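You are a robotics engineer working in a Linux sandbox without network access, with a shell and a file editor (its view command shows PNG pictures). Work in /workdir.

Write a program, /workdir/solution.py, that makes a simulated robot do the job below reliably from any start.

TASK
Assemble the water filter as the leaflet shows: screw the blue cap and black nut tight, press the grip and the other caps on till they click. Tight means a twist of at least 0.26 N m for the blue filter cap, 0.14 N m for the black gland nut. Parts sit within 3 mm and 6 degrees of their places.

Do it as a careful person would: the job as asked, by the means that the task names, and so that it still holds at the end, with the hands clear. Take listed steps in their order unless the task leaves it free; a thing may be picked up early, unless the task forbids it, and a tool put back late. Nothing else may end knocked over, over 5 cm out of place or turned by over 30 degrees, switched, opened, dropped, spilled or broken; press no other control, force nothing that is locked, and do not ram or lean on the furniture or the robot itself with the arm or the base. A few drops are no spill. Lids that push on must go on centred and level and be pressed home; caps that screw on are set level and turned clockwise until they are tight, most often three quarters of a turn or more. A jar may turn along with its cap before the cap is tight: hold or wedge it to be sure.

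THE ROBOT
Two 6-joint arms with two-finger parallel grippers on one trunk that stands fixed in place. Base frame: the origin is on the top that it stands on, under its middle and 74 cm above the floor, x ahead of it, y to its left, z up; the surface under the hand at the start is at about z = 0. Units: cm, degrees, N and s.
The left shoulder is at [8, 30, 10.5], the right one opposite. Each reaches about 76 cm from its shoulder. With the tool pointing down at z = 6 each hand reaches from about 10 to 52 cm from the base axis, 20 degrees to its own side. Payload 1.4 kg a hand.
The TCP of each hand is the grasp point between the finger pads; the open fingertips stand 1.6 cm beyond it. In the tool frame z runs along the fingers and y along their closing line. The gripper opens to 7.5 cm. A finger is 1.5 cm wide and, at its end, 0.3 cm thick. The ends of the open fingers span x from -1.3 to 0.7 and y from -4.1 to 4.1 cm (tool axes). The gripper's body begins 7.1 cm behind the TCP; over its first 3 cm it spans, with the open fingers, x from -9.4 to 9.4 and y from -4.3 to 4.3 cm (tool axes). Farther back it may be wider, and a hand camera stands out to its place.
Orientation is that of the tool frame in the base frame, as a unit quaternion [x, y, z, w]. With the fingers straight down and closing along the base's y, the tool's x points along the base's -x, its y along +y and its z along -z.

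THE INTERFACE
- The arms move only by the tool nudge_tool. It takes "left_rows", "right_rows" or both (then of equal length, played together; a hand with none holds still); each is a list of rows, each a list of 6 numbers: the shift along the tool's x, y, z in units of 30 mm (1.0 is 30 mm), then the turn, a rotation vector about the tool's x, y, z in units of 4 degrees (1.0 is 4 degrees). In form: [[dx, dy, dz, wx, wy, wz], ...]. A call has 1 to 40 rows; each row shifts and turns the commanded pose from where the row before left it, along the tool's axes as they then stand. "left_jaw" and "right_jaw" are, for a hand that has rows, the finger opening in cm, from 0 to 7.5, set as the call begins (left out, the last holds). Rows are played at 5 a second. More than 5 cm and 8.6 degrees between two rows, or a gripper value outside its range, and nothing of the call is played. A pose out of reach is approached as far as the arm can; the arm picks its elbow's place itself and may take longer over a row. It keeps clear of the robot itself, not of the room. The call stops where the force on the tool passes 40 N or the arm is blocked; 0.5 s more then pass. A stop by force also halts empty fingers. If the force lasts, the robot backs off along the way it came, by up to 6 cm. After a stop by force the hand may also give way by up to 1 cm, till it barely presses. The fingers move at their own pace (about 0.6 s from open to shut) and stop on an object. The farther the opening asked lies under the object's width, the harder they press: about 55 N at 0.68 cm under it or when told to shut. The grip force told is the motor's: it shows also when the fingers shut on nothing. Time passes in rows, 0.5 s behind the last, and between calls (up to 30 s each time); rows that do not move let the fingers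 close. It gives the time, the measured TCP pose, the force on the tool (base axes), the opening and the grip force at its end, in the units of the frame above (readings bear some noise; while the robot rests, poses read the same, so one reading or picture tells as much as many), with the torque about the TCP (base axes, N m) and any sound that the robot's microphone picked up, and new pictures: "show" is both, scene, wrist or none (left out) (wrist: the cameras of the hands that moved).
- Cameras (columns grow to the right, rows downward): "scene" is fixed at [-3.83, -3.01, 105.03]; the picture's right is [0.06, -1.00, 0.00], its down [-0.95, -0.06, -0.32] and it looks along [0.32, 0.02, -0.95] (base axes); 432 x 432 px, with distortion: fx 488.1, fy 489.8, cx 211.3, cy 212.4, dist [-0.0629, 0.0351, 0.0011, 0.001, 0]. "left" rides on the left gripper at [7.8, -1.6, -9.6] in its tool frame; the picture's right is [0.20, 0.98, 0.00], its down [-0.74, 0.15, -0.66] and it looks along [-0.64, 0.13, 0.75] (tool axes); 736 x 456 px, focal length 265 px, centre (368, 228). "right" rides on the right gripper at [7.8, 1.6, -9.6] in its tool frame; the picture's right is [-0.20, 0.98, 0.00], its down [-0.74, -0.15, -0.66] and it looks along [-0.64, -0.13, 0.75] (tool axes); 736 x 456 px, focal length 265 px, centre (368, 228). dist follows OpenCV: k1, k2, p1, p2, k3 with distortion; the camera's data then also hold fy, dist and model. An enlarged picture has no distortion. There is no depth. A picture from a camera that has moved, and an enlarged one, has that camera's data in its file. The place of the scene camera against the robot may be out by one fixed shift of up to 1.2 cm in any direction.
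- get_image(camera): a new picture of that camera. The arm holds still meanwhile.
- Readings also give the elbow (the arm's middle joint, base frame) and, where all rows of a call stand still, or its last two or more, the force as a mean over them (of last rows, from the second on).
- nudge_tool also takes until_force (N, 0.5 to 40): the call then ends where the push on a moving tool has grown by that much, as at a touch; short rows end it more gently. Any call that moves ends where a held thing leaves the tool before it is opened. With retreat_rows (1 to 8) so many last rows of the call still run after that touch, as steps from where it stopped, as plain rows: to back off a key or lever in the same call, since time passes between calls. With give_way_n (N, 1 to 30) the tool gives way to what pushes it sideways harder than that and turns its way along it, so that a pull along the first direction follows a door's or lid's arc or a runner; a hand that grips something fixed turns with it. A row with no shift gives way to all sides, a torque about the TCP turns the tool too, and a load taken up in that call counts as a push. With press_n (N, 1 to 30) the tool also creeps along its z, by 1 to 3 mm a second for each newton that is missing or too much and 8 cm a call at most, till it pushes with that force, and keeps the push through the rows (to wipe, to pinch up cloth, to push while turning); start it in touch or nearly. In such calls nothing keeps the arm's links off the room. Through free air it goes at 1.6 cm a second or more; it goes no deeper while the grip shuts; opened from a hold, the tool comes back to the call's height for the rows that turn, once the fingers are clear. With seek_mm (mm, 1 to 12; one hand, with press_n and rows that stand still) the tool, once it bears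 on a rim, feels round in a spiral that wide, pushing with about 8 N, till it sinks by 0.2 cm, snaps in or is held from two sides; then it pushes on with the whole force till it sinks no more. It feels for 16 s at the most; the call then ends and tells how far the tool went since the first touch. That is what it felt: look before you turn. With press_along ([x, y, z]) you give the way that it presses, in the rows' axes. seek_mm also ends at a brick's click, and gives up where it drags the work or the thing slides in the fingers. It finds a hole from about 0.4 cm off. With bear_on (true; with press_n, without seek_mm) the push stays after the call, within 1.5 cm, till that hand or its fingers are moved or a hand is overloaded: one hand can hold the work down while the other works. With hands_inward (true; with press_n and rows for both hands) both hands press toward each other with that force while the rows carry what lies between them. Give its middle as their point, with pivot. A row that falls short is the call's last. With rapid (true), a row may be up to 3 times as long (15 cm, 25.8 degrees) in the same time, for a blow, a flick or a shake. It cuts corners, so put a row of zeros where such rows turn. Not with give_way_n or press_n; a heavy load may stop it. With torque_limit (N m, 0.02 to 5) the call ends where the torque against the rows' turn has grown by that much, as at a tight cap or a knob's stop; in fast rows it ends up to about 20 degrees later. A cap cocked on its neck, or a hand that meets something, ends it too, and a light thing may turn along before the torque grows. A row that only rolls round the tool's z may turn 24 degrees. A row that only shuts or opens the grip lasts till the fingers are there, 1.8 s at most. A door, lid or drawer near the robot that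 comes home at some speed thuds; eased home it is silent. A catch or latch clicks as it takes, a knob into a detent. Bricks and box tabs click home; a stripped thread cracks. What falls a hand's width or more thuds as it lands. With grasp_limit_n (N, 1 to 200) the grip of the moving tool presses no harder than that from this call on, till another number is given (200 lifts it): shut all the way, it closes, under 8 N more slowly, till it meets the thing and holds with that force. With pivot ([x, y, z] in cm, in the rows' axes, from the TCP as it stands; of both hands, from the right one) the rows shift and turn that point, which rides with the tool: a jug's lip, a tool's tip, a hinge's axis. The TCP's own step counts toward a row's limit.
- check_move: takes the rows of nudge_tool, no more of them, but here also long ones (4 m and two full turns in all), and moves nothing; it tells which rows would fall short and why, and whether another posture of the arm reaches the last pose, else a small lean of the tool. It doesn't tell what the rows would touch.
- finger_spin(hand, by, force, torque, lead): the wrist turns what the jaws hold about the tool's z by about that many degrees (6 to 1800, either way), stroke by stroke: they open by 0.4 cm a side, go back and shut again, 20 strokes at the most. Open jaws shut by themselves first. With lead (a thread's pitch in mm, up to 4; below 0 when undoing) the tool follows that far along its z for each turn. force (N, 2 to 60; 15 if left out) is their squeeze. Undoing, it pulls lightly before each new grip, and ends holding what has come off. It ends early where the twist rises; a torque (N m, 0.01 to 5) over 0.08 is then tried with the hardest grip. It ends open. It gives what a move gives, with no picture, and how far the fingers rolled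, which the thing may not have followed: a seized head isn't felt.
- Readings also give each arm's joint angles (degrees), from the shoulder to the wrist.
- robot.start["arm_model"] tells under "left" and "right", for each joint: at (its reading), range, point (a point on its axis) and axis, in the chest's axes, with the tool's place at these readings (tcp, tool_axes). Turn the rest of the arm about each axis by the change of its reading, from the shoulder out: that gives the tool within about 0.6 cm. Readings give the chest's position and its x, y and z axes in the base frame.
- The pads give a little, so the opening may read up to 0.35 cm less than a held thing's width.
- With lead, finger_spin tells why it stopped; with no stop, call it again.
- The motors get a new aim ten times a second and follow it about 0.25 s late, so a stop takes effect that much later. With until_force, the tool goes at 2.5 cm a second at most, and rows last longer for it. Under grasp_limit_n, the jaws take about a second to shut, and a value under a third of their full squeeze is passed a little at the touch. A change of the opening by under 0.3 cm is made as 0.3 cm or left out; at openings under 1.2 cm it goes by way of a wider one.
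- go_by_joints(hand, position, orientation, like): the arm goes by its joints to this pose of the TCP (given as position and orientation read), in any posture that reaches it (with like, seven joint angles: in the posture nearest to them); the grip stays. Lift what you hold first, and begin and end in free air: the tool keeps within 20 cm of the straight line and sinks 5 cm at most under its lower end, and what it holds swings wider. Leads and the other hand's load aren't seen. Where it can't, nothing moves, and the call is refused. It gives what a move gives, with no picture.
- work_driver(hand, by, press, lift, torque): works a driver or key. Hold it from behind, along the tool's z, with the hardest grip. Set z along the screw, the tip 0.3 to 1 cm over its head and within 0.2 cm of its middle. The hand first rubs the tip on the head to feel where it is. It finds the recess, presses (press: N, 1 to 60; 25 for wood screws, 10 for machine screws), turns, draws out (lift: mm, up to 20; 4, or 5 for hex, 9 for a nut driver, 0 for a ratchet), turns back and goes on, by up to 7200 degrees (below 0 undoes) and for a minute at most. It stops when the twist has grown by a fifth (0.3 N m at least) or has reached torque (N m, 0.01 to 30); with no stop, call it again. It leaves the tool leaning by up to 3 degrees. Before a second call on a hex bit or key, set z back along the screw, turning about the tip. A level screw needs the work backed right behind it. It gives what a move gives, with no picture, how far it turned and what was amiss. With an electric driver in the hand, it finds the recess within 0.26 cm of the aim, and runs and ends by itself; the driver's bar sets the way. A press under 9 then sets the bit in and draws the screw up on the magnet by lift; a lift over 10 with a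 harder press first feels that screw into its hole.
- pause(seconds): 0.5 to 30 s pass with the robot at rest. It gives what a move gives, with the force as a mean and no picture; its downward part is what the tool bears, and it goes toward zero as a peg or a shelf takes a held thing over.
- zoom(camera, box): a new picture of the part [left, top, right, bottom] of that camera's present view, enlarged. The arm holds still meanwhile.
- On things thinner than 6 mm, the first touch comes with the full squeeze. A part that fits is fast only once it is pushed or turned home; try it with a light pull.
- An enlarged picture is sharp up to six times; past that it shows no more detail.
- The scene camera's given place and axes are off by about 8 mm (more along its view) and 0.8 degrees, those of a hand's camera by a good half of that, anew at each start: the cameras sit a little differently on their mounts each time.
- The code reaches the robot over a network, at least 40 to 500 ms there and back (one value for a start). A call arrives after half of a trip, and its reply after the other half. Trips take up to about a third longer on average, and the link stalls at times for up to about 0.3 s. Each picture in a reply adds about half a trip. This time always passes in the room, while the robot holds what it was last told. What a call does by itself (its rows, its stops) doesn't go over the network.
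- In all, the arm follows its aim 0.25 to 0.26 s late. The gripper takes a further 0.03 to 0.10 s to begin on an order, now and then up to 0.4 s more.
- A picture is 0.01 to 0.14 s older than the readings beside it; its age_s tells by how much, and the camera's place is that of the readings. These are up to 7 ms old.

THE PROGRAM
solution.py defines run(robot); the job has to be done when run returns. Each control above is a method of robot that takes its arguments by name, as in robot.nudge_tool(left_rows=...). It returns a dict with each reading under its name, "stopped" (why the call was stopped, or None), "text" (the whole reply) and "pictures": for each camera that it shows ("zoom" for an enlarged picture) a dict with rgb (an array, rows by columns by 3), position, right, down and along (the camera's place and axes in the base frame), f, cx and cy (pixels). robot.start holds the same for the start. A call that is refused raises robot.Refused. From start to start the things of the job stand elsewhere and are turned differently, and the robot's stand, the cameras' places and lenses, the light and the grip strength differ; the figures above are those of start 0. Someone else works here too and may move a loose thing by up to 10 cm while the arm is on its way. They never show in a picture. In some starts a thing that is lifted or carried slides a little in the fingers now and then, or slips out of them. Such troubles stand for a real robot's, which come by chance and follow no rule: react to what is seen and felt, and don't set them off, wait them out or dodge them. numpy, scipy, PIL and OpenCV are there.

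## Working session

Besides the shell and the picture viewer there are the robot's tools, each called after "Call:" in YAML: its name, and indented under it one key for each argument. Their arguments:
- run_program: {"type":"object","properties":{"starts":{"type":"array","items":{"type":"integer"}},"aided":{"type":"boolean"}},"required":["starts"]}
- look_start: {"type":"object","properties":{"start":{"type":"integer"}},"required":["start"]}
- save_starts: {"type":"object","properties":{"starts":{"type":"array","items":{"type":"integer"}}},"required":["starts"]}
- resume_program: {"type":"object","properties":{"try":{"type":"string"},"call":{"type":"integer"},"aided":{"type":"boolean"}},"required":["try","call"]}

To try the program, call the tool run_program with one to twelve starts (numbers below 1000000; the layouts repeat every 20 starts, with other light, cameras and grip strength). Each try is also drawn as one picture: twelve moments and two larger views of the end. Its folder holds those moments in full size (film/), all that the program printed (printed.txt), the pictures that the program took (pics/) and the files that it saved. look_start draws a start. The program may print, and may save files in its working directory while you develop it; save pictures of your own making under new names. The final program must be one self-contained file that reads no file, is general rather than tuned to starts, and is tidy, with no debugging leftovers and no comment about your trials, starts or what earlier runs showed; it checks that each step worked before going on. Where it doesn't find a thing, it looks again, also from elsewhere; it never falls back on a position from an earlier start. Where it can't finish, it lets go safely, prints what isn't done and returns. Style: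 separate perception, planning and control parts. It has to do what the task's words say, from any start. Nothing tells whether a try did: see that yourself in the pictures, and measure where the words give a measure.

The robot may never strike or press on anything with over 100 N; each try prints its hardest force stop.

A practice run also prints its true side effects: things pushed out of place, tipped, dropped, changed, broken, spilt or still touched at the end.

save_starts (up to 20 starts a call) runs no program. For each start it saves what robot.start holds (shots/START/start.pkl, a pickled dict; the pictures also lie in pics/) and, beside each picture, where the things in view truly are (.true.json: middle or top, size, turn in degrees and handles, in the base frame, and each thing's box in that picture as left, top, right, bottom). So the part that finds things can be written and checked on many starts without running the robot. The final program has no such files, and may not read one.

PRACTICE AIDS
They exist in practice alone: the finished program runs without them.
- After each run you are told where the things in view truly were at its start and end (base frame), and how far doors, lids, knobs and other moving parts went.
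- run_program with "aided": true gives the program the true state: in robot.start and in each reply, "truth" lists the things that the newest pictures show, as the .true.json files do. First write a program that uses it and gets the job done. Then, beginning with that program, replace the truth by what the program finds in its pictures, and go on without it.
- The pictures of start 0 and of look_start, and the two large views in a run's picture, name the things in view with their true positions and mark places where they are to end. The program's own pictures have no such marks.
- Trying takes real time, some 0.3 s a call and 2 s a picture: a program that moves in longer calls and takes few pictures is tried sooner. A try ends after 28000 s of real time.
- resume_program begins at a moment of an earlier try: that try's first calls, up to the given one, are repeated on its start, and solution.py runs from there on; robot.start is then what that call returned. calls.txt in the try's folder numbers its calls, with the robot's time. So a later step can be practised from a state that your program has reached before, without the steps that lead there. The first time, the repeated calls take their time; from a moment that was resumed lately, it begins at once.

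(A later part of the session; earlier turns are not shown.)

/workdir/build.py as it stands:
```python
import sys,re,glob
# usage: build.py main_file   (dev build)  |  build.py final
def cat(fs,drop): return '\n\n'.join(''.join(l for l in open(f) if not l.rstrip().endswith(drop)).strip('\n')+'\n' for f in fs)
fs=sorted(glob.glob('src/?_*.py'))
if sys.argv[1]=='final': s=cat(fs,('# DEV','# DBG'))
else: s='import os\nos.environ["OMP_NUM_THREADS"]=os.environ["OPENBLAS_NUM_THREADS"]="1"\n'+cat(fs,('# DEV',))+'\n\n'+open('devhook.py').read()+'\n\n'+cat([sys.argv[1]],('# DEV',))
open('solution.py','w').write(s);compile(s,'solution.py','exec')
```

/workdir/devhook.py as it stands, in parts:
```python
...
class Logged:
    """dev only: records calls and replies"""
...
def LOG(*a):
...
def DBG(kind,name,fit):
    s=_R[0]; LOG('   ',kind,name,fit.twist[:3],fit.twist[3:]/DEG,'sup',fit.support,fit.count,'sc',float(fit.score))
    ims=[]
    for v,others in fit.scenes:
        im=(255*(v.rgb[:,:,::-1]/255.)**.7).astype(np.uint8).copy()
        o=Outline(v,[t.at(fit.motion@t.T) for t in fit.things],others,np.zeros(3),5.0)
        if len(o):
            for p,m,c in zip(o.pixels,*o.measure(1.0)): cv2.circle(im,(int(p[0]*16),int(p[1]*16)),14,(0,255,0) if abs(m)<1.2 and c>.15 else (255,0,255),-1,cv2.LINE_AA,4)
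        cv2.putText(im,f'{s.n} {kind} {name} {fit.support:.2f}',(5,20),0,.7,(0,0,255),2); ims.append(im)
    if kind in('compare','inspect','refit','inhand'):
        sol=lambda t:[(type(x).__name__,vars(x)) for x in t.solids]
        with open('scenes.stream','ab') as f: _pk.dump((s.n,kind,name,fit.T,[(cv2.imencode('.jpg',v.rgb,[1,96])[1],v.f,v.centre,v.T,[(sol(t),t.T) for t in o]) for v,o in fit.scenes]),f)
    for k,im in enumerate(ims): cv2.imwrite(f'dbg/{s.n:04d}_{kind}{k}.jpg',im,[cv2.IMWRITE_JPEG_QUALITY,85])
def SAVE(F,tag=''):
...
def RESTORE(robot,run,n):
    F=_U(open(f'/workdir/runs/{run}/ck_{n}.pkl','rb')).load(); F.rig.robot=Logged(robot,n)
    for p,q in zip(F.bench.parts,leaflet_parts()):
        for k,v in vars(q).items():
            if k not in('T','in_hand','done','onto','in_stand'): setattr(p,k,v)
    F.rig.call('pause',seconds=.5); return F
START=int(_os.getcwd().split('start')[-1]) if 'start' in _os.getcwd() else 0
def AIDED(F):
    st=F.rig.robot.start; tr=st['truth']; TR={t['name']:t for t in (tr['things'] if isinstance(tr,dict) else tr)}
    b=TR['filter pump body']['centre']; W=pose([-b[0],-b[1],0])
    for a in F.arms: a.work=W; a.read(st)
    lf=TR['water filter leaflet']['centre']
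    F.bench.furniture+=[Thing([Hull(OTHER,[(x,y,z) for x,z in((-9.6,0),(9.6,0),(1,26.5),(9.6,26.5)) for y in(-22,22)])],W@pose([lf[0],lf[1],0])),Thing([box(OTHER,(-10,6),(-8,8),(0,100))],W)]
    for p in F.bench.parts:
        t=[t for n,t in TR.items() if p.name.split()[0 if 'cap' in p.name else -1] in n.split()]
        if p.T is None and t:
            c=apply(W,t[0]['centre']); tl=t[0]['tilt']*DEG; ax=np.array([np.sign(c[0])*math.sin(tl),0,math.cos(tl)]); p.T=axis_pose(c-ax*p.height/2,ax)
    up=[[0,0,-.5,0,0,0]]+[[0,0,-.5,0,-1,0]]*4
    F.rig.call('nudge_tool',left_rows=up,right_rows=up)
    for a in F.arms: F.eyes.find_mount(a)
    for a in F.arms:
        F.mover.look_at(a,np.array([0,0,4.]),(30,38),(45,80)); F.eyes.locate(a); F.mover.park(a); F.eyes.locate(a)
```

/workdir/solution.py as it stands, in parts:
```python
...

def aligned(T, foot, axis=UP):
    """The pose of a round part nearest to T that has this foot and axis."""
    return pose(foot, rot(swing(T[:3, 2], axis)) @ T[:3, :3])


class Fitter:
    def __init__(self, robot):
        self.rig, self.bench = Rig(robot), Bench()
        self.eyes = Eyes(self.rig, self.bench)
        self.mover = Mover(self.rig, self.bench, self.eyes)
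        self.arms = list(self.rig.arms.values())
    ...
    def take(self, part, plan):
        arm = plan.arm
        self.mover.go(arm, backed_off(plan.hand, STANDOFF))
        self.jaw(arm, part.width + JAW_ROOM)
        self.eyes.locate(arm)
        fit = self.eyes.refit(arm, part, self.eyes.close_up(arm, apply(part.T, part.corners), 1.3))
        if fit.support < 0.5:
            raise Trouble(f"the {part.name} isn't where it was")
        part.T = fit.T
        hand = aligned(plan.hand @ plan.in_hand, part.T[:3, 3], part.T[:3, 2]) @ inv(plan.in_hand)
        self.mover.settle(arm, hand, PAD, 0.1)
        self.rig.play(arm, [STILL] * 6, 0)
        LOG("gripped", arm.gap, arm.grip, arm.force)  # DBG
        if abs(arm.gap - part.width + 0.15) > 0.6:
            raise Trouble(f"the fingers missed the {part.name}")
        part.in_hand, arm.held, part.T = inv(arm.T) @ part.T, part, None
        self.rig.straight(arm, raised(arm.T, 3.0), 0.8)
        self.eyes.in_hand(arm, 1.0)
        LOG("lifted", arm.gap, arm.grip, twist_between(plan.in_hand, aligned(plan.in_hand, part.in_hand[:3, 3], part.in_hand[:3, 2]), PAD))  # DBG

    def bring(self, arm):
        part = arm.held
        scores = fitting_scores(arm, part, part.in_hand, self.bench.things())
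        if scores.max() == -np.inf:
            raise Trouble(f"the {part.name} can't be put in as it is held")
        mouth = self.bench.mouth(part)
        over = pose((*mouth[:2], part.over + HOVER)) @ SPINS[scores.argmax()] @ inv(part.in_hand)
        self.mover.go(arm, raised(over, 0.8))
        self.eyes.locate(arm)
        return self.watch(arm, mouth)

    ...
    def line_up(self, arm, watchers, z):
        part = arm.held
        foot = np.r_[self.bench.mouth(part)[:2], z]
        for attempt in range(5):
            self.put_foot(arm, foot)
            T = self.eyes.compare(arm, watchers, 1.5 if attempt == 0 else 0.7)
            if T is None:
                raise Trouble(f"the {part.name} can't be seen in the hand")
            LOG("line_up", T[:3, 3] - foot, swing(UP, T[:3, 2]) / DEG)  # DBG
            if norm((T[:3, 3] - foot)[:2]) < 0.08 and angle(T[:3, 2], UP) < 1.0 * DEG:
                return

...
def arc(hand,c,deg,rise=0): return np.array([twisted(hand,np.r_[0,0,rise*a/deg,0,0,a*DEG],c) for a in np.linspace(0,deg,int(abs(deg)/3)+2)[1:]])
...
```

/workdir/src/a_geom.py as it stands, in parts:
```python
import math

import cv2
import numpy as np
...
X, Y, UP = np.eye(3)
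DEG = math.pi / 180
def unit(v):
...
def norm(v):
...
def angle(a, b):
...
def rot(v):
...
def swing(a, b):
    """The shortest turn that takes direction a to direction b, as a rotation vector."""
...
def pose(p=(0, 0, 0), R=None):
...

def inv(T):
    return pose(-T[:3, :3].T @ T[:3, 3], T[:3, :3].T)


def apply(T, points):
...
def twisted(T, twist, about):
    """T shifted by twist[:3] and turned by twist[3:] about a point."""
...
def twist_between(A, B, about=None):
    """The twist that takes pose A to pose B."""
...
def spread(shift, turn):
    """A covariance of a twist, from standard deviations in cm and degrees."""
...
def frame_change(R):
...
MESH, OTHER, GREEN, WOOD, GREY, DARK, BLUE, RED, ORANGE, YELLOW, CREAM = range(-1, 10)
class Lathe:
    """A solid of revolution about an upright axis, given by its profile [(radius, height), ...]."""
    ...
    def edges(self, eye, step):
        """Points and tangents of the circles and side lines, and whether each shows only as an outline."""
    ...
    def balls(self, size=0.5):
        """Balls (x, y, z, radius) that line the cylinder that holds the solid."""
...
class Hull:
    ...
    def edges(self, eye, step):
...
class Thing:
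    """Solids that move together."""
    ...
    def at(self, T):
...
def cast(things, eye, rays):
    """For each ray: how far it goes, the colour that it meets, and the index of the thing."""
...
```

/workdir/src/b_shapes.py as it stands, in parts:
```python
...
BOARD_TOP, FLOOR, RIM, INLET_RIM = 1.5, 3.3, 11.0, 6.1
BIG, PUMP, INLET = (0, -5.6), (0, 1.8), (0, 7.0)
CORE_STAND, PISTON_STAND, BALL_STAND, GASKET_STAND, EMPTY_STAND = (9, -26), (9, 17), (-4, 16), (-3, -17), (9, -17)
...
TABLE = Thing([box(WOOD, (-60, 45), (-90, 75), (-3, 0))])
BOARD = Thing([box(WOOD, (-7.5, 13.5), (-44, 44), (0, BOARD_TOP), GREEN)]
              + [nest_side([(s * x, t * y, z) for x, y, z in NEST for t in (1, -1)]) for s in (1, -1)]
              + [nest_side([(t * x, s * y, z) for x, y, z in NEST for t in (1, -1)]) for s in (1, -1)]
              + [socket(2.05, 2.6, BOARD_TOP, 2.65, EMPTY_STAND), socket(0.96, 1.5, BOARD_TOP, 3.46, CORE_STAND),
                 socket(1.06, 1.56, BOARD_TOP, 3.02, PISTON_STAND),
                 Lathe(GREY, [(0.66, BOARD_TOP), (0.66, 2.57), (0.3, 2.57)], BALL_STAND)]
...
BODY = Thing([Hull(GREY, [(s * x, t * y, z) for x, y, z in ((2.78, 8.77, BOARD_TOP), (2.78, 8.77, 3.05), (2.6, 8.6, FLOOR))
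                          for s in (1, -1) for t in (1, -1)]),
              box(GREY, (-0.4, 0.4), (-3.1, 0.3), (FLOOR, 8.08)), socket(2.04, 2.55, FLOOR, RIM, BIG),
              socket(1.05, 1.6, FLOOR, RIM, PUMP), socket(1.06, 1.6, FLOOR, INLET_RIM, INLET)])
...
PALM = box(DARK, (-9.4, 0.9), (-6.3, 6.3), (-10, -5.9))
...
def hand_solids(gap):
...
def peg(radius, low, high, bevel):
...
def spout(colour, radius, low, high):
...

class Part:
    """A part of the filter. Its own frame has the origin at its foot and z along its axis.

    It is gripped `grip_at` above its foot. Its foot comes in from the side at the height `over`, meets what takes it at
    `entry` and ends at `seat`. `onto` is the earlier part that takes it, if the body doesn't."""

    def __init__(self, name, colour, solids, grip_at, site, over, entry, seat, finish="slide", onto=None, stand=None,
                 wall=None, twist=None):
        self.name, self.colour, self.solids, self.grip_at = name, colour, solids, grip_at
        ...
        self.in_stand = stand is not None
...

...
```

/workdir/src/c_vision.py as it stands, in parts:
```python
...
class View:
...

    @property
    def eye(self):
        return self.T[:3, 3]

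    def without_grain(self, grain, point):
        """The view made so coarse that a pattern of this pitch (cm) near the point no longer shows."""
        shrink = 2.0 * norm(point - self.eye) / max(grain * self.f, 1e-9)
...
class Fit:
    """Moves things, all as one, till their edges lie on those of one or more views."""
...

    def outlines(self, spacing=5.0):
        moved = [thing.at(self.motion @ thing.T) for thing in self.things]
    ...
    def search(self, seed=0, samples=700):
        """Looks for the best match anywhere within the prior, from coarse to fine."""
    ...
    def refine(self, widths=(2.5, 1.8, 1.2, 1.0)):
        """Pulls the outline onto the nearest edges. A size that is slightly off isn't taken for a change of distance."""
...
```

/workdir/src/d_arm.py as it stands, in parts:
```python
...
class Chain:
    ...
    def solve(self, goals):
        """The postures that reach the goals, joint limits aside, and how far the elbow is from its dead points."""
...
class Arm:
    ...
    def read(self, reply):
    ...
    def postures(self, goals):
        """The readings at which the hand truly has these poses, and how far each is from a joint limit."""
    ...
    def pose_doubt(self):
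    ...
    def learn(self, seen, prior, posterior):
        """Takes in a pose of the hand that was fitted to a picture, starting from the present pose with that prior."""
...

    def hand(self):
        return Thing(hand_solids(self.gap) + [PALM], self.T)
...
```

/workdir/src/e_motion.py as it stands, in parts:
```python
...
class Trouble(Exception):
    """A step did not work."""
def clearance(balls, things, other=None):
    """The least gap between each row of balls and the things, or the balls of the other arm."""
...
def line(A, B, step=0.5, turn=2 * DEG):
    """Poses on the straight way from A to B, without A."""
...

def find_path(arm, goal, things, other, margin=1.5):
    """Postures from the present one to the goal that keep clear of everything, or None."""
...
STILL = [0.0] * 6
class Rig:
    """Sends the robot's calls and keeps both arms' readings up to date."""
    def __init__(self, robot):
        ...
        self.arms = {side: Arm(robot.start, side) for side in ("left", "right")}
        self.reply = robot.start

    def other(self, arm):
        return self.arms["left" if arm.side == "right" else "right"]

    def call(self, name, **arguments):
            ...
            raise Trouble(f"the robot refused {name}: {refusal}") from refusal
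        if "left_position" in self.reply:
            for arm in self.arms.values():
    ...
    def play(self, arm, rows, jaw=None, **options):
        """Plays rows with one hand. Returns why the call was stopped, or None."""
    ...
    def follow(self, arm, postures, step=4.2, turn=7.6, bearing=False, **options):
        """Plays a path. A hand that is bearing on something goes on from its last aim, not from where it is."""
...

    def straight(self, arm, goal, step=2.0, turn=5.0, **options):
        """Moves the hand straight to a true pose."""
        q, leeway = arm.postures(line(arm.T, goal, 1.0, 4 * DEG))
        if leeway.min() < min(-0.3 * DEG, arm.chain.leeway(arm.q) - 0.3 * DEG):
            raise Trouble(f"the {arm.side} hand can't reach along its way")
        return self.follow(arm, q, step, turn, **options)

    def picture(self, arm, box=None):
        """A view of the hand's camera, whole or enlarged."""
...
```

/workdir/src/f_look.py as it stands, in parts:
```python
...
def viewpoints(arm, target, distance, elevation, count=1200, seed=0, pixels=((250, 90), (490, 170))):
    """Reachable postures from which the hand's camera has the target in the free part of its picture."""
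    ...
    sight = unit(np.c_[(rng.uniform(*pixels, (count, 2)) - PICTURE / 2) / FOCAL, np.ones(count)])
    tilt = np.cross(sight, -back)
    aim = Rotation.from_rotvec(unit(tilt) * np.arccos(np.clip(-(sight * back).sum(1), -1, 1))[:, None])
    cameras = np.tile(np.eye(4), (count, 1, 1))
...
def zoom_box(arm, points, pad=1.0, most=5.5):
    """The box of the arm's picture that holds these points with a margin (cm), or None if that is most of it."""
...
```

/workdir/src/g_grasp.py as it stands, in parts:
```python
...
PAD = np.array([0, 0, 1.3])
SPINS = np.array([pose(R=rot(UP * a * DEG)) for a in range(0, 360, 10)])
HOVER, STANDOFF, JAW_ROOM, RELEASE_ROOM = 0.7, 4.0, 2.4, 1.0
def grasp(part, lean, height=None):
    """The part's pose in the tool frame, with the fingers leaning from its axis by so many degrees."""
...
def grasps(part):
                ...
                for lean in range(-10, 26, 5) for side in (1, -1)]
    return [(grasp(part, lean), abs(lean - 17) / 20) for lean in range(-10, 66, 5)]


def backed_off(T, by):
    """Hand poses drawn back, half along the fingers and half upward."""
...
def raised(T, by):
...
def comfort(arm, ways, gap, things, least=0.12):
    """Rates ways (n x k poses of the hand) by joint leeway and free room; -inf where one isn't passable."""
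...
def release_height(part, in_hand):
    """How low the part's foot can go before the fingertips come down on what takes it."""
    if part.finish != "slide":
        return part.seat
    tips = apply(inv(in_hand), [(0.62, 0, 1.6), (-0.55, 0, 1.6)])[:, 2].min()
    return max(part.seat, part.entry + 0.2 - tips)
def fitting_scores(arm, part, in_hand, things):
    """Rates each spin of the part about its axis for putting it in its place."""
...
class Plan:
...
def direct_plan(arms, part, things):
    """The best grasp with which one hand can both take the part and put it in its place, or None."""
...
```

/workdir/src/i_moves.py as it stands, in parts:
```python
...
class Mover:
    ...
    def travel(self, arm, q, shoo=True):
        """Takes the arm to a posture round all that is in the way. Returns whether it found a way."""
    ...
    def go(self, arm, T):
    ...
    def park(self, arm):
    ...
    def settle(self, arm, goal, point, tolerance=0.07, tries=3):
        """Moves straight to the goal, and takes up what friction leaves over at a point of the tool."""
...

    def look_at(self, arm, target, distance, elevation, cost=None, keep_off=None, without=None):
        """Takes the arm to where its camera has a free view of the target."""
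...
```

View /workdir/v/a.png

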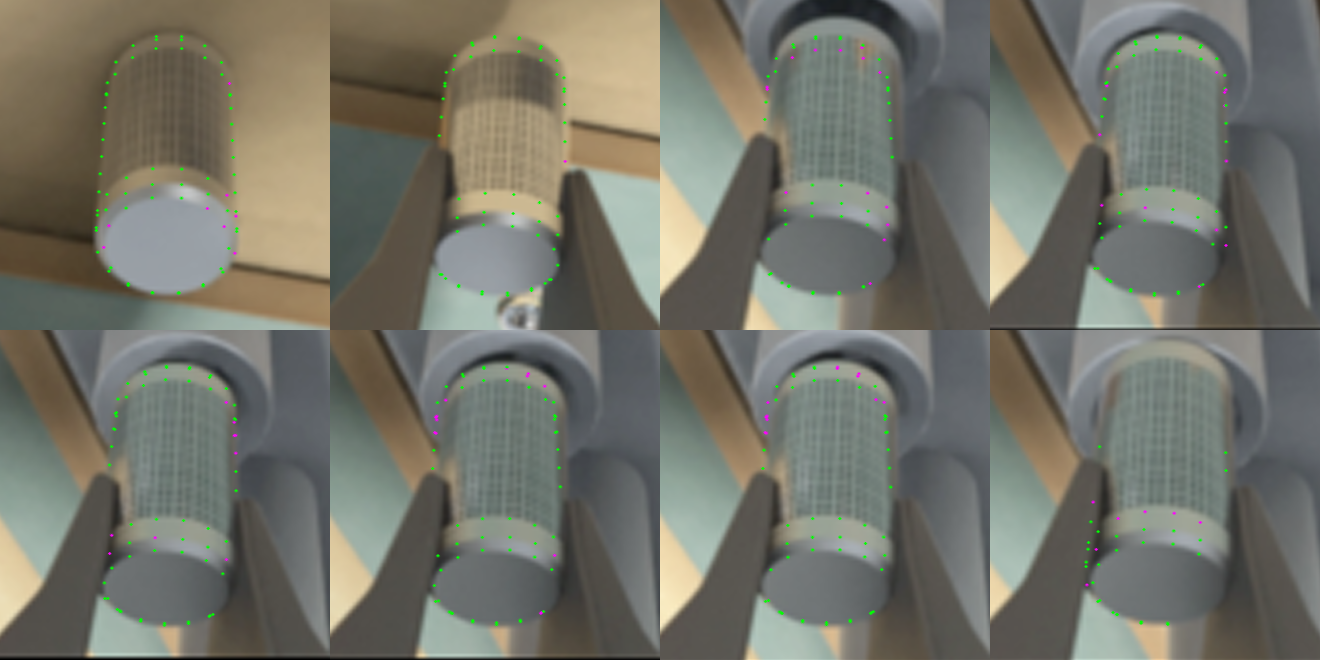

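```bash
cd /workdir && python - <<'E'
def sub(f,a,b):
    s=open(f).read(); assert s.count(a)==1,(f,a,s.count(a)); open(f,'w').write(s.replace(a,b))
f='src/b_shapes.py'
s=open(f).read(); s=s[:s.index('class Part:')]
s+='''@dataclass(eq=False)
class Part:
    """A part of the filter. Its own frame has the origin at its foot and z along its axis.

    It is gripped `grip_at` above its foot. Its foot comes in from the side at the height `over`, meets what takes it at
    `entry`, comes to lie at `rest` and ends at `seat`. `onto` is the earlier part that takes it, if the body doesn't."""

    name: str
    colour: int
    solids: list
    grip_at: float
    site: tuple
    over: float
    entry: float
    seat: float
    rest: float = None
    finish: str = "slide"
    onto: object = None
    stand: tuple = None
    wall: float = None      # a ring is held by its wall, which is this thick
    twist: float = None     # N m on the wrist's reading at which it is surely tight
    grain: float = 0.0      # pitch of a pattern on its face
    squeeze: float = 200    # N
    mirror: bool = False    # its look tells too little to measure it by
    wobbles: bool = False   # it may lean in its place

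    def __post_init__(self):
        self.height, self.radius = max(s.high for s in self.solids), max(s.radius for s in self.solids)
        self.width = self.wall or 2 * max(s.radius for s in self.solids if s.low <= self.grip_at <= s.high)
        self.balls = np.vstack([solid.balls() for solid in self.solids])
        self.corners = np.vstack([solid.balls(0.0)[:, :3] for solid in self.solids])
        self.T = None if self.stand is None else pose(self.stand)
        self.in_hand, self.placed = None, False

    def thing(self, T=None):
        return Thing(self.solids, self.T if T is None else T)

    def middle(self, T=None):
        return apply(self.T if T is None else T, UP * self.height / 2)

    def balls_in_hand(self):
        return np.c_[apply(self.in_hand, self.balls[:, :3]), self.balls[:, 3]]


def leaflet_parts():
    """The parts in the leaflet's order."""
    cartridge = Part("cartridge", BLUE, [Lathe(
        [BLUE, BLUE, BLUE, CREAM, BLUE, BLUE, BLUE, BLUE, CREAM],
        [(0.94, 0), (1.86, 0), (1.97, 0.11), (1.97, 0.68), (1.97, 8.27), (1.97, 9.1), (1.06, 9.1), (0.94, 8.98), (0.94, 8.27),
         (0.94, 0)])], 7.6, BIG, RIM, RIM, FLOOR)
    core = Part("carbon core", DARK, [Lathe(DARK, peg(0.885, 0, 9.7, 0.12))], 8.1, BIG, 12.4, 12.4, 3.9, onto=cartridge,
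                stand=(*CORE_STAND, BOARD_TOP))
    gasket = Part("gasket", RED, [Lathe(RED, [(2.06, 0), (2.5, 0), (2.5, 0.57), (2.14, 0.57), (2.06, 0.47), (2.06, 0)])],
                  0.58, BIG, 13.6, 12.4, RIM, onto=cartridge, stand=(*GASKET_STAND, 2.3), wall=0.5)
    blue = Part("blue cap", BLUE, [
        Lathe(BLUE, [(0, 3.6), (2.04, 3.6), (2.04, 1.6), (2.6, 1.6), (2.6, 0.1), (2.7, 0), (2.93, 0), (2.93, 3.96),
                     (2.73, 4.16), (0.59, 4.16)]), spout(BLUE, 0.59, 4.16, 6.17)],
        2.4, BIG, 13.6, 12.3, 10.03, 10.63, "screw", twist=0.8)
    orange = Part("orange cap", ORANGE, [Lathe(ORANGE, [(0, 1.55), (0.65, 1.55), (0.65, 0.1), (0.75, 0), (0.99, 0),
                                                        (0.99, 1.74), (0.84, 1.89), (0, 1.89)])],
                  0.95, BIG, 16.2, 16.2, 14.77, 14.87, "click", onto=blue)
    strainer = Part("strainer", GREY, [Lathe(
        [GREY, OTHER, OTHER, MESH, OTHER, GREY, GREY],
        [(0, 0), (0.88, 0), (1, 0.12), (1, 0.45), (1, 3.35), (1, 3.68), (0.88, 3.8), (0, 3.8)])],
        2.9, INLET, INLET_RIM, INLET_RIM, FLOOR, grain=0.17)
    yellow = Part("yellow cap", YELLOW, [
        Lathe(YELLOW, [(0, 1.87), (1.1, 1.87), (1.1, 0.89), (1.65, 0.89), (1.65, 0.1), (1.75, 0), (1.95, 0), (1.95, 2.15),
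                       (1.8, 2.3), (0.48, 2.3)]), spout(YELLOW, 0.48, 2.3, 4.1)],
        1.2, INLET, 7.1, 6.2, 5.35, 5.45, "click")
    ball = Part("valve ball", GREY, [Lathe(OTHER, [(round(0.7 * math.sin(a), 4), 0.7 - 0.7 * math.cos(a))
                                                   for a in np.linspace(0, math.pi, 11)])],
                0.74, PUMP, RIM, RIM, FLOOR, stand=(*BALL_STAND, 2.4), squeeze=18, mirror=True)
    piston = Part("piston", GREY, [Lathe(GREY, peg(1.0, 0, 1.22, 0.1)),
                                   Lathe([OTHER, GREY, GREY], [(0.5, 1.22), (0.5, 11.08), (0.38, 11.2), (0, 11.2)])],
                  8.0, PUMP, RIM, RIM, FLOOR + 1.4, stand=(*PISTON_STAND, BOARD_TOP), wobbles=True)
    nut = Part("black nut", DARK, [Lathe(DARK, [(0.55, 1.8), (0.55, 1.05), (1.66, 1.05), (1.66, 0), (1.91, 0), (1.91, 1.8),
                                                (0.55, 1.8)])],
               0.95, PUMP, 15.9, 14.85, 10.0, 10.6, "screw", onto=piston, twist=0.9)
    grip = Part("red grip", RED, [Lathe(RED, [(0, 1.25), (0.55, 1.25), (0.55, 0), (1.91, 0), (1.91, 1.58), (1.55, 2.04),
                                              (0.78, 2.29), (0, 2.3)])],
                0.85, PUMP, 15.9, 15.9, 14.65, 14.75, "click", onto=piston)
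    return [cartridge, core, gasket, blue, orange, strainer, yellow, ball, piston, nut, grip]
'''
open(f,'w').write(s)
sub('src/a_geom.py','import math\n','import math\nfrom dataclasses import dataclass\n')
sub('src/a_geom.py','''def inv(T):''','''def aligned(T, foot, axis=UP):
    """The pose of a round part nearest to T that has this foot and axis."""
    return pose(foot, rot(swing(T[:3, 2], axis)) @ T[:3, :3])


def tilt(T):
    return angle(T[:3, 2], UP)


def inv(T):''')
sub('src/f_look.py','''    tilt = np.cross(sight, -back)
    aim = Rotation.from_rotvec(unit(tilt) *''','''    aim = Rotation.from_rotvec(unit(np.cross(sight, -back)) *''')
sub('src/e_motion.py','''        self.reply = robot.start

''','''        self.reply = robot.start
        self.sounds = []

''')
sub('src/e_motion.py','''        if "left_position" in self.reply:''','''        if self.reply.get("heard"):
            self.sounds.append(str(self.reply["heard"]))
        if "left_position" in self.reply:''')
sub('src/e_motion.py','''    def straight(self, arm, goal, step=2.0, turn=5.0, **options):
        """Moves the hand straight to a true pose."""
        q, leeway = arm.postures(line(arm.T, goal, 1.0, 4 * DEG))
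        if leeway.min() < min(-0.3 * DEG, arm.chain.leeway(arm.q) - 0.3 * DEG):
            raise Trouble(f"the {arm.side} hand can't reach along its way")
        return self.follow(arm, q, step, turn, **options)
''','''    def through(self, arm, poses, step=2.0, turn=5.0, **options):
        """Moves the hand through true poses."""
        q, leeway = arm.postures(poses)
        if leeway.min() < min(-1.0 * DEG, arm.postures(arm.T[None])[1][0] - 0.5 * DEG):
            raise Trouble(f"the {arm.side} hand can't reach along its way")
        return self.follow(arm, q, step, turn, **options)

    def straight(self, arm, goal, step=2.0, turn=5.0, **options):
        return self.through(arm, line(arm.T, goal, 1.0, 4 * DEG), step, turn, **options)

    def jaw(self, arm, opening, **options):
        self.play(arm, [STILL] * 3, opening, **options)
''')
sub('src/e_motion.py','''def find_path(''','''def arc(T, centre, turn, rise=0.0):
    """Poses that swing T about an upright axis, without T."""
    shares = np.linspace(0, 1, int(abs(turn) / (3 * DEG)) + 2)[1:]
    return np.array([twisted(T, np.r_[UP * rise, UP * turn] * share, centre) for share in shares])


def find_path(''')
sub('src/d_arm.py','''    def hand(self):''','''    def holds(self, part):
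        """Whether the fingers' opening fits the part."""
        return max(part.width - 0.6, 0.17) < self.gap < part.width + 0.35

    def carried(self):
        return self.T @ self.held.in_hand

    def twist_on(self, centre):
        """The torque (N m) with which something resists a clockwise turn about an upright axis."""
        return float((self.torque + np.cross(self.T[:3, 3] - centre, self.force) / 100)[2])

    def hand(self):''')
sub('src/g_grasp.py','''    if part.finish != "slide":
        return part.seat
''','''    if part.rest:
        return part.seat
''')
sub('src/g_grasp.py','''    return [(grasp(part, lean), abs(lean - 17) / 20) for lean in range(-10, 66, 5)]''','''    best = 5 if part.mirror else 17
    return [(grasp(part, lean), abs(lean - best) / 20) for lean in range(-10, 66, 5)]''')
open('src/g_grasp.py','a').write('''

def stroke_plan(arms, part, things):
    """The grasp with which a hand can turn a cap the farthest clockwise in one stroke, and how far that is."""
    best, reach = Plan(-np.inf, None, None, None), 0
    for arm in arms:
        for lean in range(0, 36, 5):
            in_hand = grasp(part, lean)
            hands = pose((*part.site, part.rest)) @ SPINS @ inv(in_hand)
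            ways = np.stack([hands, raised(hands, part.seat - part.rest), backed_off(hands, 2.5)], axis=1)
            free = comfort(arm, ways, part.width + RELEASE_ROOM, things, 0.1) > -np.inf
            for k in np.flatnonzero(free):
                steps = min(int(np.argmin(np.r_[np.roll(free, -k - 1)[::-1], False])) - 1, 19)
                score = steps - abs(lean - 10) / 6
                if score > best.score and steps > 2:
                    best, reach = Plan(score, arm, in_hand, hands[k]), steps * 10 * DEG
    return best, reach
''')
E
cat > src/h_eyes.py <<'E'
from src.g_grasp import *  # DEV
# =====================================================================================================================
# PERCEPTION: what is known of the bench, and measuring with the hands' cameras
# =====================================================================================================================

class Bench:
    """Where everything is believed to be, in the work frame."""

    def __init__(self):
        self.parts = leaflet_parts()
        self.furniture = [TABLE]

    def landmarks(self, without=None):
        return [BOARD, BODY] + [part.thing() for part in self.parts if part.placed and not part.wobbles and part is not without]

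    def loose(self, without=None):
        return [part.thing() for part in self.parts
                if part.T is not None and (part.wobbles or not part.placed) and part is not without]

    def things(self, without=None):
        return self.furniture + self.landmarks(without) + self.loose(without)

    def mouth(self, part):
        """The middle of the opening, or of the pin's end, that takes the part."""
        if part.onto is None:
            return np.r_[part.site, part.entry]
        return apply(part.onto.T, UP * part.onto.height)


def best_fit(things, scenes, about, prior, tries=2, enough=0.75):
    """The best of a fit from the given pose and of searches round it."""
    fits = [Fit(things, scenes, about, prior).refine()]
    for seed in range(tries):
        fits.append(Fit(things, scenes, about, prior).search(seed).refine())
        if fits[-1].support > enough:
            break
    return max(fits, key=lambda fit: fit.merit)


def part_fit(part, T, scenes, about, prior, tries=3):
    scenes = [(view.without_grain(part.grain, about), others) for view, others in scenes]
    return best_fit([part.thing(T)], scenes, about, prior, tries)


def part_spread(T, shift, lean):
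    """The covariance of a round part's pose: its spin about its own axis is no unknown."""
    cov = spread(shift, (lean, lean, 0.01))
    cov[3:, 3:] = T[:3, :3] @ cov[3:, 3:] @ T[:3, :3].T
    return cov


class Eyes:
    def __init__(self, rig, bench):
        self.rig, self.bench = rig, bench

    def hands(self, without=None):
        arms = self.rig.arms.values()
        return [arm.hand() for arm in arms] + [arm.held.thing(arm.carried()) for arm in arms if arm.held not in (None, without)]

    def others(self, part):
        return self.bench.things(part) + self.hands(part)

    def find_mount(self, arm):
        """Measures where the camera sits, from the look of its own fingers."""
        fingers = Thing(hand_solids(arm.gap))
        tips = apply(arm.T, [(0, s * (arm.gap / 2 + 1), z) for s in (1, -1) for z in (2.5, -3)])
        views = [self.rig.picture(arm), self.rig.picture(arm, zoom_box(arm, tips, 0.6))]
        for view in views:
            view.T = arm.told_mount
        scenes = [(view, [Thing([PALM])]) for view in views]
        fit = best_fit([fingers], scenes[:1], np.zeros(3), spread(0.6, 0.5), 5, 1.0)
        fit.scenes = scenes
        fit.refine((4, 3, 2, 1.5, 1.2))
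        arm.mount = inv(fit.motion) @ arm.told_mount
        DBG("mount", arm.side, fit)  # DBG
        return fit.support > 0.45

    def locate(self, arm):
        """Takes a whole picture, and learns from the board in it where the hand truly is."""
        view = self.rig.picture(arm)
        prior = arm.pose_doubt() * 1.5 + spread(0.05, 0.1)
        scene = (view, self.bench.furniture + self.bench.loose() + self.hands())
        fit = best_fit(self.bench.landmarks(), [scene], arm.T[:3, 3], prior, 3, 0.7)
        DBG("locate", arm.side, fit)  # DBG
        if fit.support > 0.5 and fit.count > 50:
            arm.learn(inv(fit.motion) @ arm.T, prior, fit.cov)
            view.T = arm.T @ arm.mount
        return view

    def close_up(self, arm, points, pad=0.8):
        return self.rig.picture(arm, zoom_box(arm, points, pad))

    def refit(self, arm, part):
        """Measures a part that should be about where it was. Returns whether it is there."""
        view = self.close_up(arm, apply(part.T, part.corners), 1.3)
        level = tilt(part.T) < 3 * DEG
        prior = part_spread(part.T, (0.4, 0.4, 0.1 if level else 0.3), 0.7 if level else 3)
        fit = part_fit(part, part.T, [(view, self.others(part))], part.middle(), prior)
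        DBG("refit", part.name, fit)  # DBG
        part.T = fit.T if fit.support > 0.5 else None
        return part.T is not None

    def in_hand(self, arm, slack):
        """Measures anew how the held part sits in the fingers."""
        part = arm.held
        view = self.close_up(arm, apply(arm.carried(), part.corners))
        turn = frame_change(arm.T[:3, :3])
        prior = turn @ spread((0.25, 0.08, 0.25), (1, 4, 1)) @ turn.T * slack ** 2
        fit = part_fit(part, arm.carried(), [(view, self.others(part))], apply(arm.T, PAD), prior)
        DBG("inhand", part.name, fit)  # DBG
        if fit.support > 0.45:
            part.in_hand = inv(arm.T) @ fit.T
        return fit.support > 0.45

    def at_work(self, arms, part, T):
        """Close views of a part at the pose T and of what takes it, each squared with the assembly's own edges."""
        mouth, onto = self.bench.mouth(part), part.onto
        reach = 2.6 if part.site == BIG else 1.7
        rim = np.array([(*np.add(part.site, (x, y)), z) for x in (-reach, reach) for y in (-reach, reach)
                        for z in (mouth[2], min(mouth[2], RIM + 1.5 * (part.site == BIG)) - 2)])
        corners = apply(T, part.corners)
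        points = np.vstack([rim, corners[corners[:, 2] > rim[:, 2].min()]])
        views = []
        for arm in arms:
            view = self.close_up(arm, points, 0.5)
            scene = (view, self.bench.furniture + self.bench.loose(part) + self.hands(part) + [part.thing(T)])
            fit = best_fit(self.bench.landmarks(part), [scene], mouth, spread(0.12, 0.25))
            DBG("square", arm.side, fit)  # DBG
            if fit.support > 0.35:
                view.T = inv(fit.motion) @ view.T
            views.append(view)
        if onto is not None and onto.wobbles and T[2, 3] > mouth[2] - 0.3:
            others = self.bench.things(onto) + self.hands(part) + [part.thing(T)]
            fit = part_fit(onto, onto.T, [(view, others) for view in views], onto.T[:3, 3], part_spread(onto.T, 0.04, 1.2))
            DBG("pin", onto.name, fit)  # DBG
            if fit.support > 0.4:
                onto.T = fit.T
        return [(view, self.others(part)) for view in views]

    def compare(self, holder, watchers, slack=1.0):
        """Measures the held part against what takes it, from all these cameras. Returns its pose, or None."""
        part = holder.held
        scenes = self.at_work([holder] + watchers, part, holder.carried())
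        T = holder.carried()
        fit = part_fit(part, T, scenes, apply(holder.T, PAD), part_spread(T, 0.2 * slack, 2 * slack))
        DBG("compare", part.name, fit)  # DBG
        if fit.support < 0.4:
            return None
        part.in_hand = inv(holder.T) @ fit.T
        return fit.T

    def inspect(self, arms, part, guess):
        """Measures a part that was put in its place and let go. Returns its pose, or None."""
        scenes = self.at_work(arms, part, guess)
        if part.wobbles:
            fit = part_fit(part, guess, scenes, guess[:3, 3], part_spread(guess, (0.04, 0.04, 0.7), 3), 5)
        else:
            fit = part_fit(part, guess, scenes, apply(guess, UP * part.height * 0.8), part_spread(guess, (0.15, 0.15, 0.5), 2), 4)
        DBG("inspect", part.name, fit)  # DBG
        return fit.T if fit.support > 0.4 else None
E
python - <<'E'
def sub(f,a,b):
    s=open(f).read(); assert s.count(a)==1,(f,a,s.count(a)); open(f,'w').write(s.replace(a,b))
sub('/workdir/src/c_vision.py','''    def outlines(self''','''    @property
    def merit(self):
        """The score, less a little for straying from the first guess."""
        return self.score - 0.006 * self.twist @ np.linalg.solve(self.prior, self.twist)

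    def outlines(self''')
f='/workdir/src/i_moves.py'
s=open(f).read(); s=s[:s.index('    def look_at')]
s+='''    def look_at(self, arm, points, distance, elevation, screens, cost=None, keep_off=None):
        """Takes the arm to where its camera sees the points well past the screens. Returns whether there is such a place."""
        target = np.mean(points, axis=0)
        q, cameras = viewpoints(arm, target, distance, elevation, 5000, len(self.rig.reply["text"]))
        camera = arm.T @ arm.mount
        seen = apply(inv(camera), target)
        if (distance[0] < seen[2] < distance[1] and norm(seen[:2] / seen[2] - (0, -0.35)) < 0.45
                and elevation[0] < 90 - angle(camera[:3, 3] - target, UP) / DEG < elevation[1]):
            q, cameras = np.vstack([q, arm.q]), np.vstack([cameras, camera[None]])
        eyes = cameras[:, :3, 3]
        costs = 0.25 * np.abs(q - arm.q).sum(1) - 0.5 * np.all(q == arm.q, axis=1) + (0 if cost is None else cost(eyes))
        rated = []
        for k in np.argsort(costs)[:400]:
            if len(rated) > 3 and costs[k] > min(rated)[0]:
                break
            if clearance(arm.balls(q[k][None]), self.bench.things(), keep_off)[0] > 2.0:
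                hidden = np.mean(cast(screens, eyes[k], unit(points - eyes[k]))[0] < np.linalg.norm(points - eyes[k], axis=1) - 0.3)
                if hidden < 0.8:
                    rated.append((costs[k] + 4 * hidden, k))
        for _, k in sorted(rated)[:5]:
            if np.all(q[k] == arm.q) or self.travel(arm, q[k], keep_off is None):
                return True
        return False
'''
open(f,'w').write(s)
E
cat > src/j_skills.py <<'E'
from src.i_moves import *  # DEV
# =====================================================================================================================
# CONTROL: taking a part and putting it in its place
# =====================================================================================================================

PITCH = 0.26


class Fitter:
    def __init__(self, robot):
        self.rig, self.bench = Rig(robot), Bench()
        self.eyes = Eyes(self.rig, self.bench)
        self.mover = Mover(self.rig, self.bench, self.eyes)
        self.arms = list(self.rig.arms.values())

    def reach_for(self, part, plan):
        """Brings the open fingers round the part, aiming by the hand's own camera."""
        arm, hand = plan.arm, plan.hand
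        self.mover.go(arm, backed_off(hand, STANDOFF))
        self.rig.jaw(arm, part.width + JAW_ROOM)
        self.eyes.locate(arm)
        for _ in range(3):
            if not part.mirror and not self.eyes.refit(arm, part):
                raise Trouble(f"the {part.name} isn't where it was")
            hand = aligned(hand @ plan.in_hand, part.T[:3, 3], part.T[:3, 2]) @ inv(plan.in_hand)
            if norm(backed_off(hand, STANDOFF)[:3, 3] - arm.T[:3, 3]) < 0.6:
                break
            self.rig.straight(arm, backed_off(hand, STANDOFF))
        if self.rig.straight(arm, hand, 1.0, 3.0, until_force=16):
            self.rig.straight(arm, backed_off(hand, STANDOFF))
            raise Trouble(f"the fingers ran into something on their way to the {part.name}")
        self.mover.settle(arm, hand, PAD, 0.12)

    def take(self, part, plan):
        arm = plan.arm
        self.reach_for(part, plan)
        self.rig.play(arm, [STILL] * 6, 0, grasp_limit_n=part.squeeze)
        LOG("gripped", arm.gap, arm.grip, arm.force)  # DBG
        if not arm.holds(part):
            self.rig.jaw(arm, part.width + JAW_ROOM)
            self.rig.straight(arm, backed_off(arm.T, STANDOFF))
            part.T = None
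            raise Trouble(f"the fingers missed the {part.name}")
        seen = inv(arm.T) @ part.T
        seen[1, 3] = plan.in_hand[1, 3] + (plan.in_hand[1, 2] - seen[1, 2]) * part.grip_at
        part.in_hand, arm.held, part.T, part.placed = seen, part, None, False
        self.rig.straight(arm, raised(arm.T, 3.0), 0.8)
        self.check_hold(arm)
        if not part.mirror:
            self.eyes.in_hand(arm, 1.0)
        LOG("lifted", arm.gap, arm.grip, twist_between(plan.in_hand, aligned(plan.in_hand, part.in_hand[:3, 3], part.in_hand[:3, 2]), PAD))  # DBG

    def check_hold(self, arm):
        if not arm.holds(arm.held):
            raise Trouble(f"the {arm.held.name} has slipped out")

    def let_go(self, arm):
        part = arm.held
        part.T = arm.carried()
        self.rig.jaw(arm, part.width + (0.6 if part.wall else RELEASE_ROOM))
        arm.held = None
        self.rig.straight(arm, raised(arm.T, 2.5) if part.wall else backed_off(arm.T, 3.0))

    def bring(self, arm):
        """Carries the part over its place, and has the other hand watch from the side. Returns the watchers."""
        part = arm.held
        scores = fitting_scores(arm, part, part.in_hand, self.bench.things())
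        if scores.max() == -np.inf:
            raise Trouble(f"the {part.name} can't be put in as it is held")
        mouth = self.bench.mouth(part)
        over = pose((*mouth[:2], part.over + HOVER)) @ SPINS[scores.argmax()] @ inv(part.in_hand)
        self.mover.go(arm, raised(over, 0.8))
        self.check_hold(arm)
        self.eyes.locate(arm)
        return [] if part.mirror else self.watch(arm, mouth, raised(over, part.entry + 0.4 - part.over - HOVER))

    def watch(self, arm, mouth, hand):
        part, watcher = arm.held, self.rig.other(arm)
        own = unit(((hand @ arm.mount)[:3, 3] - mouth)[:2])
        low = raised(hand, release_height(part, part.in_hand) - part.entry - 0.4)
        sweep = arm.balls(arm.postures(np.array([arm.T, hand, low, backed_off(hand, 3)]))[0]).reshape(-1, 4)
        ring = apply(hand @ part.in_hand, [(part.radius * math.cos(a), part.radius * math.sin(a), z)
                                           for a in np.arange(12) * 30 * DEG for z in (0, min(part.height, 2))])
        screens = [BODY, arm.hand().at(hand)] + self.bench.loose() + [
            p.thing() for p in self.bench.parts if p.placed and p.site != part.site]

        def cost(eyes):
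            sight = unit(eyes - mouth)
            return 3 * (unit(sight[:, :2]) @ own) ** 2 + 2 * sight[:, 2] ** 2 + 0.04 * np.linalg.norm(eyes - mouth, axis=1)

        if not self.mover.look_at(watcher, ring, (17, 48), (8, 65), screens, cost, sweep):
            return []
        self.eyes.locate(watcher)
        LOG("watcher", (watcher.T @ watcher.mount)[:3, 3] - mouth, "own", own)  # DBG
        return [watcher]

    def upright_at(self, arm, foot):
        """The hand's pose that holds its part upright with the foot there."""
        return aligned(arm.carried(), foot) @ inv(arm.held.in_hand)

    def line_up(self, arm, watchers, z, slack=1.5, over=None):
        """Corrects the held part's pose till the cameras show it upright and in line with what takes it."""
        part = arm.held
        for attempt in range(6):
            aim = self.bench.mouth(part)[:2] if over is None else over
            self.mover.settle(arm, self.upright_at(arm, np.r_[aim, z]), part.in_hand[:3, 3], 0.08, 2)
            self.check_hold(arm)
            T = self.eyes.compare(arm, watchers, slack if attempt == 0 else 0.7)
            if T is None:
                raise Trouble(f"the {part.name} can't be seen in the hand")
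            aim = self.bench.mouth(part)[:2] if over is None else over
            LOG("line_up", T[:3, 3] - np.r_[aim, z], swing(UP, T[:3, 2]) / DEG)  # DBG
            if norm(T[:2, 3] - aim) < 0.09 + 0.02 * attempt and tilt(T) < (1.2 + 0.3 * attempt) * DEG and abs(T[2, 3] - z) < 0.25:
                return
        raise Trouble(f"the {part.name} won't line up")

    def lower(self, arm, z):
        """Lowers the held part straight down, softly. Returns whether its foot got to that height."""
        goal = raised(arm.T, z - arm.carried()[2, 3])
        stopped = self.rig.straight(arm, goal, 0.5, until_force=18)
        short = arm.T[2, 3] - goal[2, 3]
        LOG("lower", z, "short", short, stopped, arm.force)  # DBG
        if stopped or short > 0.3:
            self.rig.through(arm, [raised(arm.T, 0.1)], bearing=True)
            return False
        return True

    def enter(self, arm, watchers):
        """Gets the foot of the part into, or over, what takes it."""
        part = arm.held
        low = part.rest or release_height(part, part.in_hand)
        for _ in range(4):
            self.line_up(arm, watchers, part.entry + 0.4)
            z = max(low, part.entry - 0.7)
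            if self.lower(arm, z):
                T = self.eyes.compare(arm, watchers)
                LOG("entered", None if T is None else (T[:3, 3] - np.r_[self.bench.mouth(part)[:2], z], swing(UP, T[:3, 2]) / DEG))  # DBG
                if T is not None and T[2, 3] < z + 0.35 and norm(T[:2, 3] - self.bench.mouth(part)[:2]) < 0.3 and tilt(T) < 5 * DEG:
                    return
            self.rig.straight(arm, raised(arm.T, part.entry + 0.8 - min(z, arm.carried()[2, 3])))
        raise Trouble(f"the {part.name} won't go in")

    def put_in(self, arm):
        """Puts the held part in its place. A part that clicks is pressed home; a screw cap is left on its thread."""
        part, watchers = arm.held, self.bring(arm)
        low = part.rest or release_height(part, part.in_hand)
        heard = len(self.rig.sounds)
        if part.mirror:
            self.mover.settle(arm, self.upright_at(arm, np.r_[part.site, low]), PAD, 0.1)
            self.check_hold(arm)
        elif part.wall:
            self.line_up(arm, watchers, part.entry + 0.4)
            self.line_up(arm, watchers, low - 0.1, 0.7)
        else:
            self.enter(arm, watchers)
            if part.onto is not None and part.onto.wobbles and part.finish == "screw":
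                part.onto.T = pose((*part.site, part.onto.T[2, 3]))
                self.line_up(arm, watchers, RIM + 0.4, 1.0, np.array(part.site))
            if arm.carried()[2, 3] > low + 0.5:
                self.rig.straight(arm, self.upright_at(arm, np.r_[self.bench.mouth(part)[:2], low + 0.3]), 0.8, until_force=18)
            self.lower(arm, low)
        if part.finish == "click":
            self.press(arm, heard)
        self.let_go(arm)
        return watchers

    def press(self, arm, heard):
        """Presses the held part down, a little more each time, till it clicks."""
        part, hand = arm.held, arm.T
        for depth in np.arange(0.25, 2.1, 0.25):
            if len(self.rig.sounds) > heard:
                break
            stopped = self.rig.through(arm, [raised(hand, -depth)], bearing=True)
            LOG("press", depth, arm.carried()[2, 3], arm.force, stopped)  # DBG
            if stopped:
                break
        self.rig.through(arm, [raised(arm.T, 0.1)], bearing=True)
        return len(self.rig.sounds) > heard

    def screw(self, part):
        """Turns a cap that lies on its thread clockwise, stroke by stroke, till it is tight."""
        plan, reach = stroke_plan(self.arms, part, self.bench.things(part))
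        if plan.arm is None:
            raise Trouble(f"no hand can turn the {part.name}")
        arm, centre, turned = plan.arm, np.r_[part.site, part.rest], 0.0
        LOG("strokes", arm.side, tilt(inv(plan.in_hand) @ pose(R=rot(X * math.pi))) / DEG, reach / DEG)  # DBG
        self.mover.park(self.rig.other(arm))
        self.rig.jaw(arm, part.width + RELEASE_ROOM + 0.4)
        self.mover.go(arm, backed_off(plan.hand, STANDOFF))
        self.eyes.locate(arm)
        while turned < 5 * 2 * math.pi:
            sunk = min(max(turned - math.pi, 0) * PITCH / (2 * math.pi), part.rest - part.seat)
            start = raised(plan.hand, -sunk)
            self.mover.settle(arm, start, PAD, 0.12, 2)
            self.rig.play(arm, [STILL] * 3, 0, grasp_limit_n=200)
            if not arm.holds(part):
                raise Trouble(f"the fingers missed the {part.name}")
            done, tight = self.stroke(arm, part, raised(start, -0.15), centre, reach)
            turned += done
            LOG("stroke", done / DEG, turned / DEG, tight, arm.gap, (arm.T @ plan.in_hand)[:3, 3])  # DBG
            self.rig.jaw(arm, part.width + RELEASE_ROOM + 0.4)
            if tight:
                self.rig.straight(arm, backed_off(arm.T, 3.0))
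                return arm
            self.rig.through(arm, arc(arc(start, centre, -done)[-1], centre, done), 4.0, 7.6)
        self.rig.straight(arm, backed_off(arm.T, 3.0))
        raise Trouble(f"the {part.name} won't get tight")

    def stroke(self, arm, part, start, centre, reach):
        """One clockwise stroke. Returns how far the hand turned, and whether the cap is tight."""
        def progress():
            return (twist_between(arm.T, start)[5] + 20 * DEG) % (2 * math.pi) - 20 * DEG

        def way(begin, end):
            return arc(arc(start, centre, -begin, -begin * lead)[-1], centre, begin - end, (begin - end) * lead)

        lead, tight, aim = PITCH / (2 * math.pi), False, 0.0
        while aim < reach - DEG and not tight:
            if aim == 0 or arm.twist_on(centre) < 0.25:
                stopped = self.rig.through(arm, way(aim, reach), 2.0, 5.0, bearing=True, torque_limit=0.2)
                aim = max(progress(), aim + DEG) if stopped else reach
            else:
                stopped = self.rig.through(arm, way(aim, aim + 3 * DEG), bearing=True)
                aim += 3 * DEG
            tight = arm.twist_on(centre) > part.twist
            LOG("   turn", aim / DEG, progress() / DEG, arm.twist_on(centre), arm.force, stopped)  # DBG
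        self.rig.through(arm, [arm.T], bearing=True)
        return progress(), tight

    def fit(self, part):
        plan = direct_plan(self.arms, part, self.bench.things(part))
        LOG("PLAN", part.name, plan.arm.side, angle(plan.in_hand[:3, 2], -UP) / DEG)  # DBG
        self.take(part, plan)
        watchers = self.put_in(plan.arm)
        guess = pose((*part.site, part.rest if part.finish == "screw" else part.seat))
        T = guess if part.mirror else self.eyes.inspect([plan.arm] + watchers, part, guess)
        LOG("seated", None if T is None else (T[:3, 3], swing(UP, T[:3, 2]) / DEG))  # DBG
        part.T, part.placed = guess if T is None else T, True
        if part.finish == "screw":
            SAVE(self, "screw")  # DBG
            arm = self.screw(part)
            T = self.eyes.inspect([arm], part, pose((*part.site, part.seat)))
            LOG("tight", None if T is None else (T[:3, 3], swing(UP, T[:3, 2]) / DEG))  # DBG
            part.T = pose((*part.site, part.seat))
E
cat > m4.py <<'E'
def run(robot):
    F=Fitter(Logged(robot)); AIDED(F); P=F.bench.parts
    for k in ([5,6] if START<20 else [7,8,9,10] if START<60 else [0,1,2,3,4]): SAVE(F,P[k].name); F.fit(P[k])
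E
python - <<'E'
def sub(f,a,b):
    s=open(f).read(); assert s.count(a)==1,(f,a,s.count(a)); open(f,'w').write(s.replace(a,b))
f='/workdir/devhook.py'
sub(f,"F.mover.look_at(a,np.array([0,0,4.]),(30,38),(45,80))","F.mover.look_at(a,np.array([[0,0,4.]]),(30,38),(45,80),[])")
sub(f,"'in_hand','done','onto','in_stand'","'in_hand','placed','onto'")
sub(f,"('compare','inspect','refit','inhand')","('compare','inspect','refit','inhand','pin')")
E
python build.py m4.py; python -c "import solution"
```

```text
(no output)
```

```bash
cd /workdir && python - <<'E'
def sub(f,a,b):
    s=open(f).read(); assert s.count(a)==1,(f,a,s.count(a)); open(f,'w').write(s.replace(a,b))
sub('src/j_skills.py','''        seen = inv(arm.T) @ part.T
        seen[1, 3] = plan.in_hand[1, 3] + (plan.in_hand[1, 2] - seen[1, 2]) * part.grip_at
        part.in_hand, arm.held, part.T, part.placed = seen, part, None, False
''','''        part.in_hand = between_pads(part, inv(arm.T) @ part.T, plan.in_hand)
        arm.held, part.T, part.placed = part, None, False
''')
sub('src/g_grasp.py','''def backed_off(''','''def between_pads(part, in_hand, meant):
    """The part's pose in the tool frame once the closing fingers have centred it."""
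    axis, held = unit(in_hand[:3, 2] * (1, 0, 1)), apply(in_hand, UP * part.grip_at)
    return aligned(in_hand, (held[0], meant[1, 3], held[2]) - axis * part.grip_at, axis)


def backed_off(''')
E
python build.py m4.py
```

```text
(no output)
```

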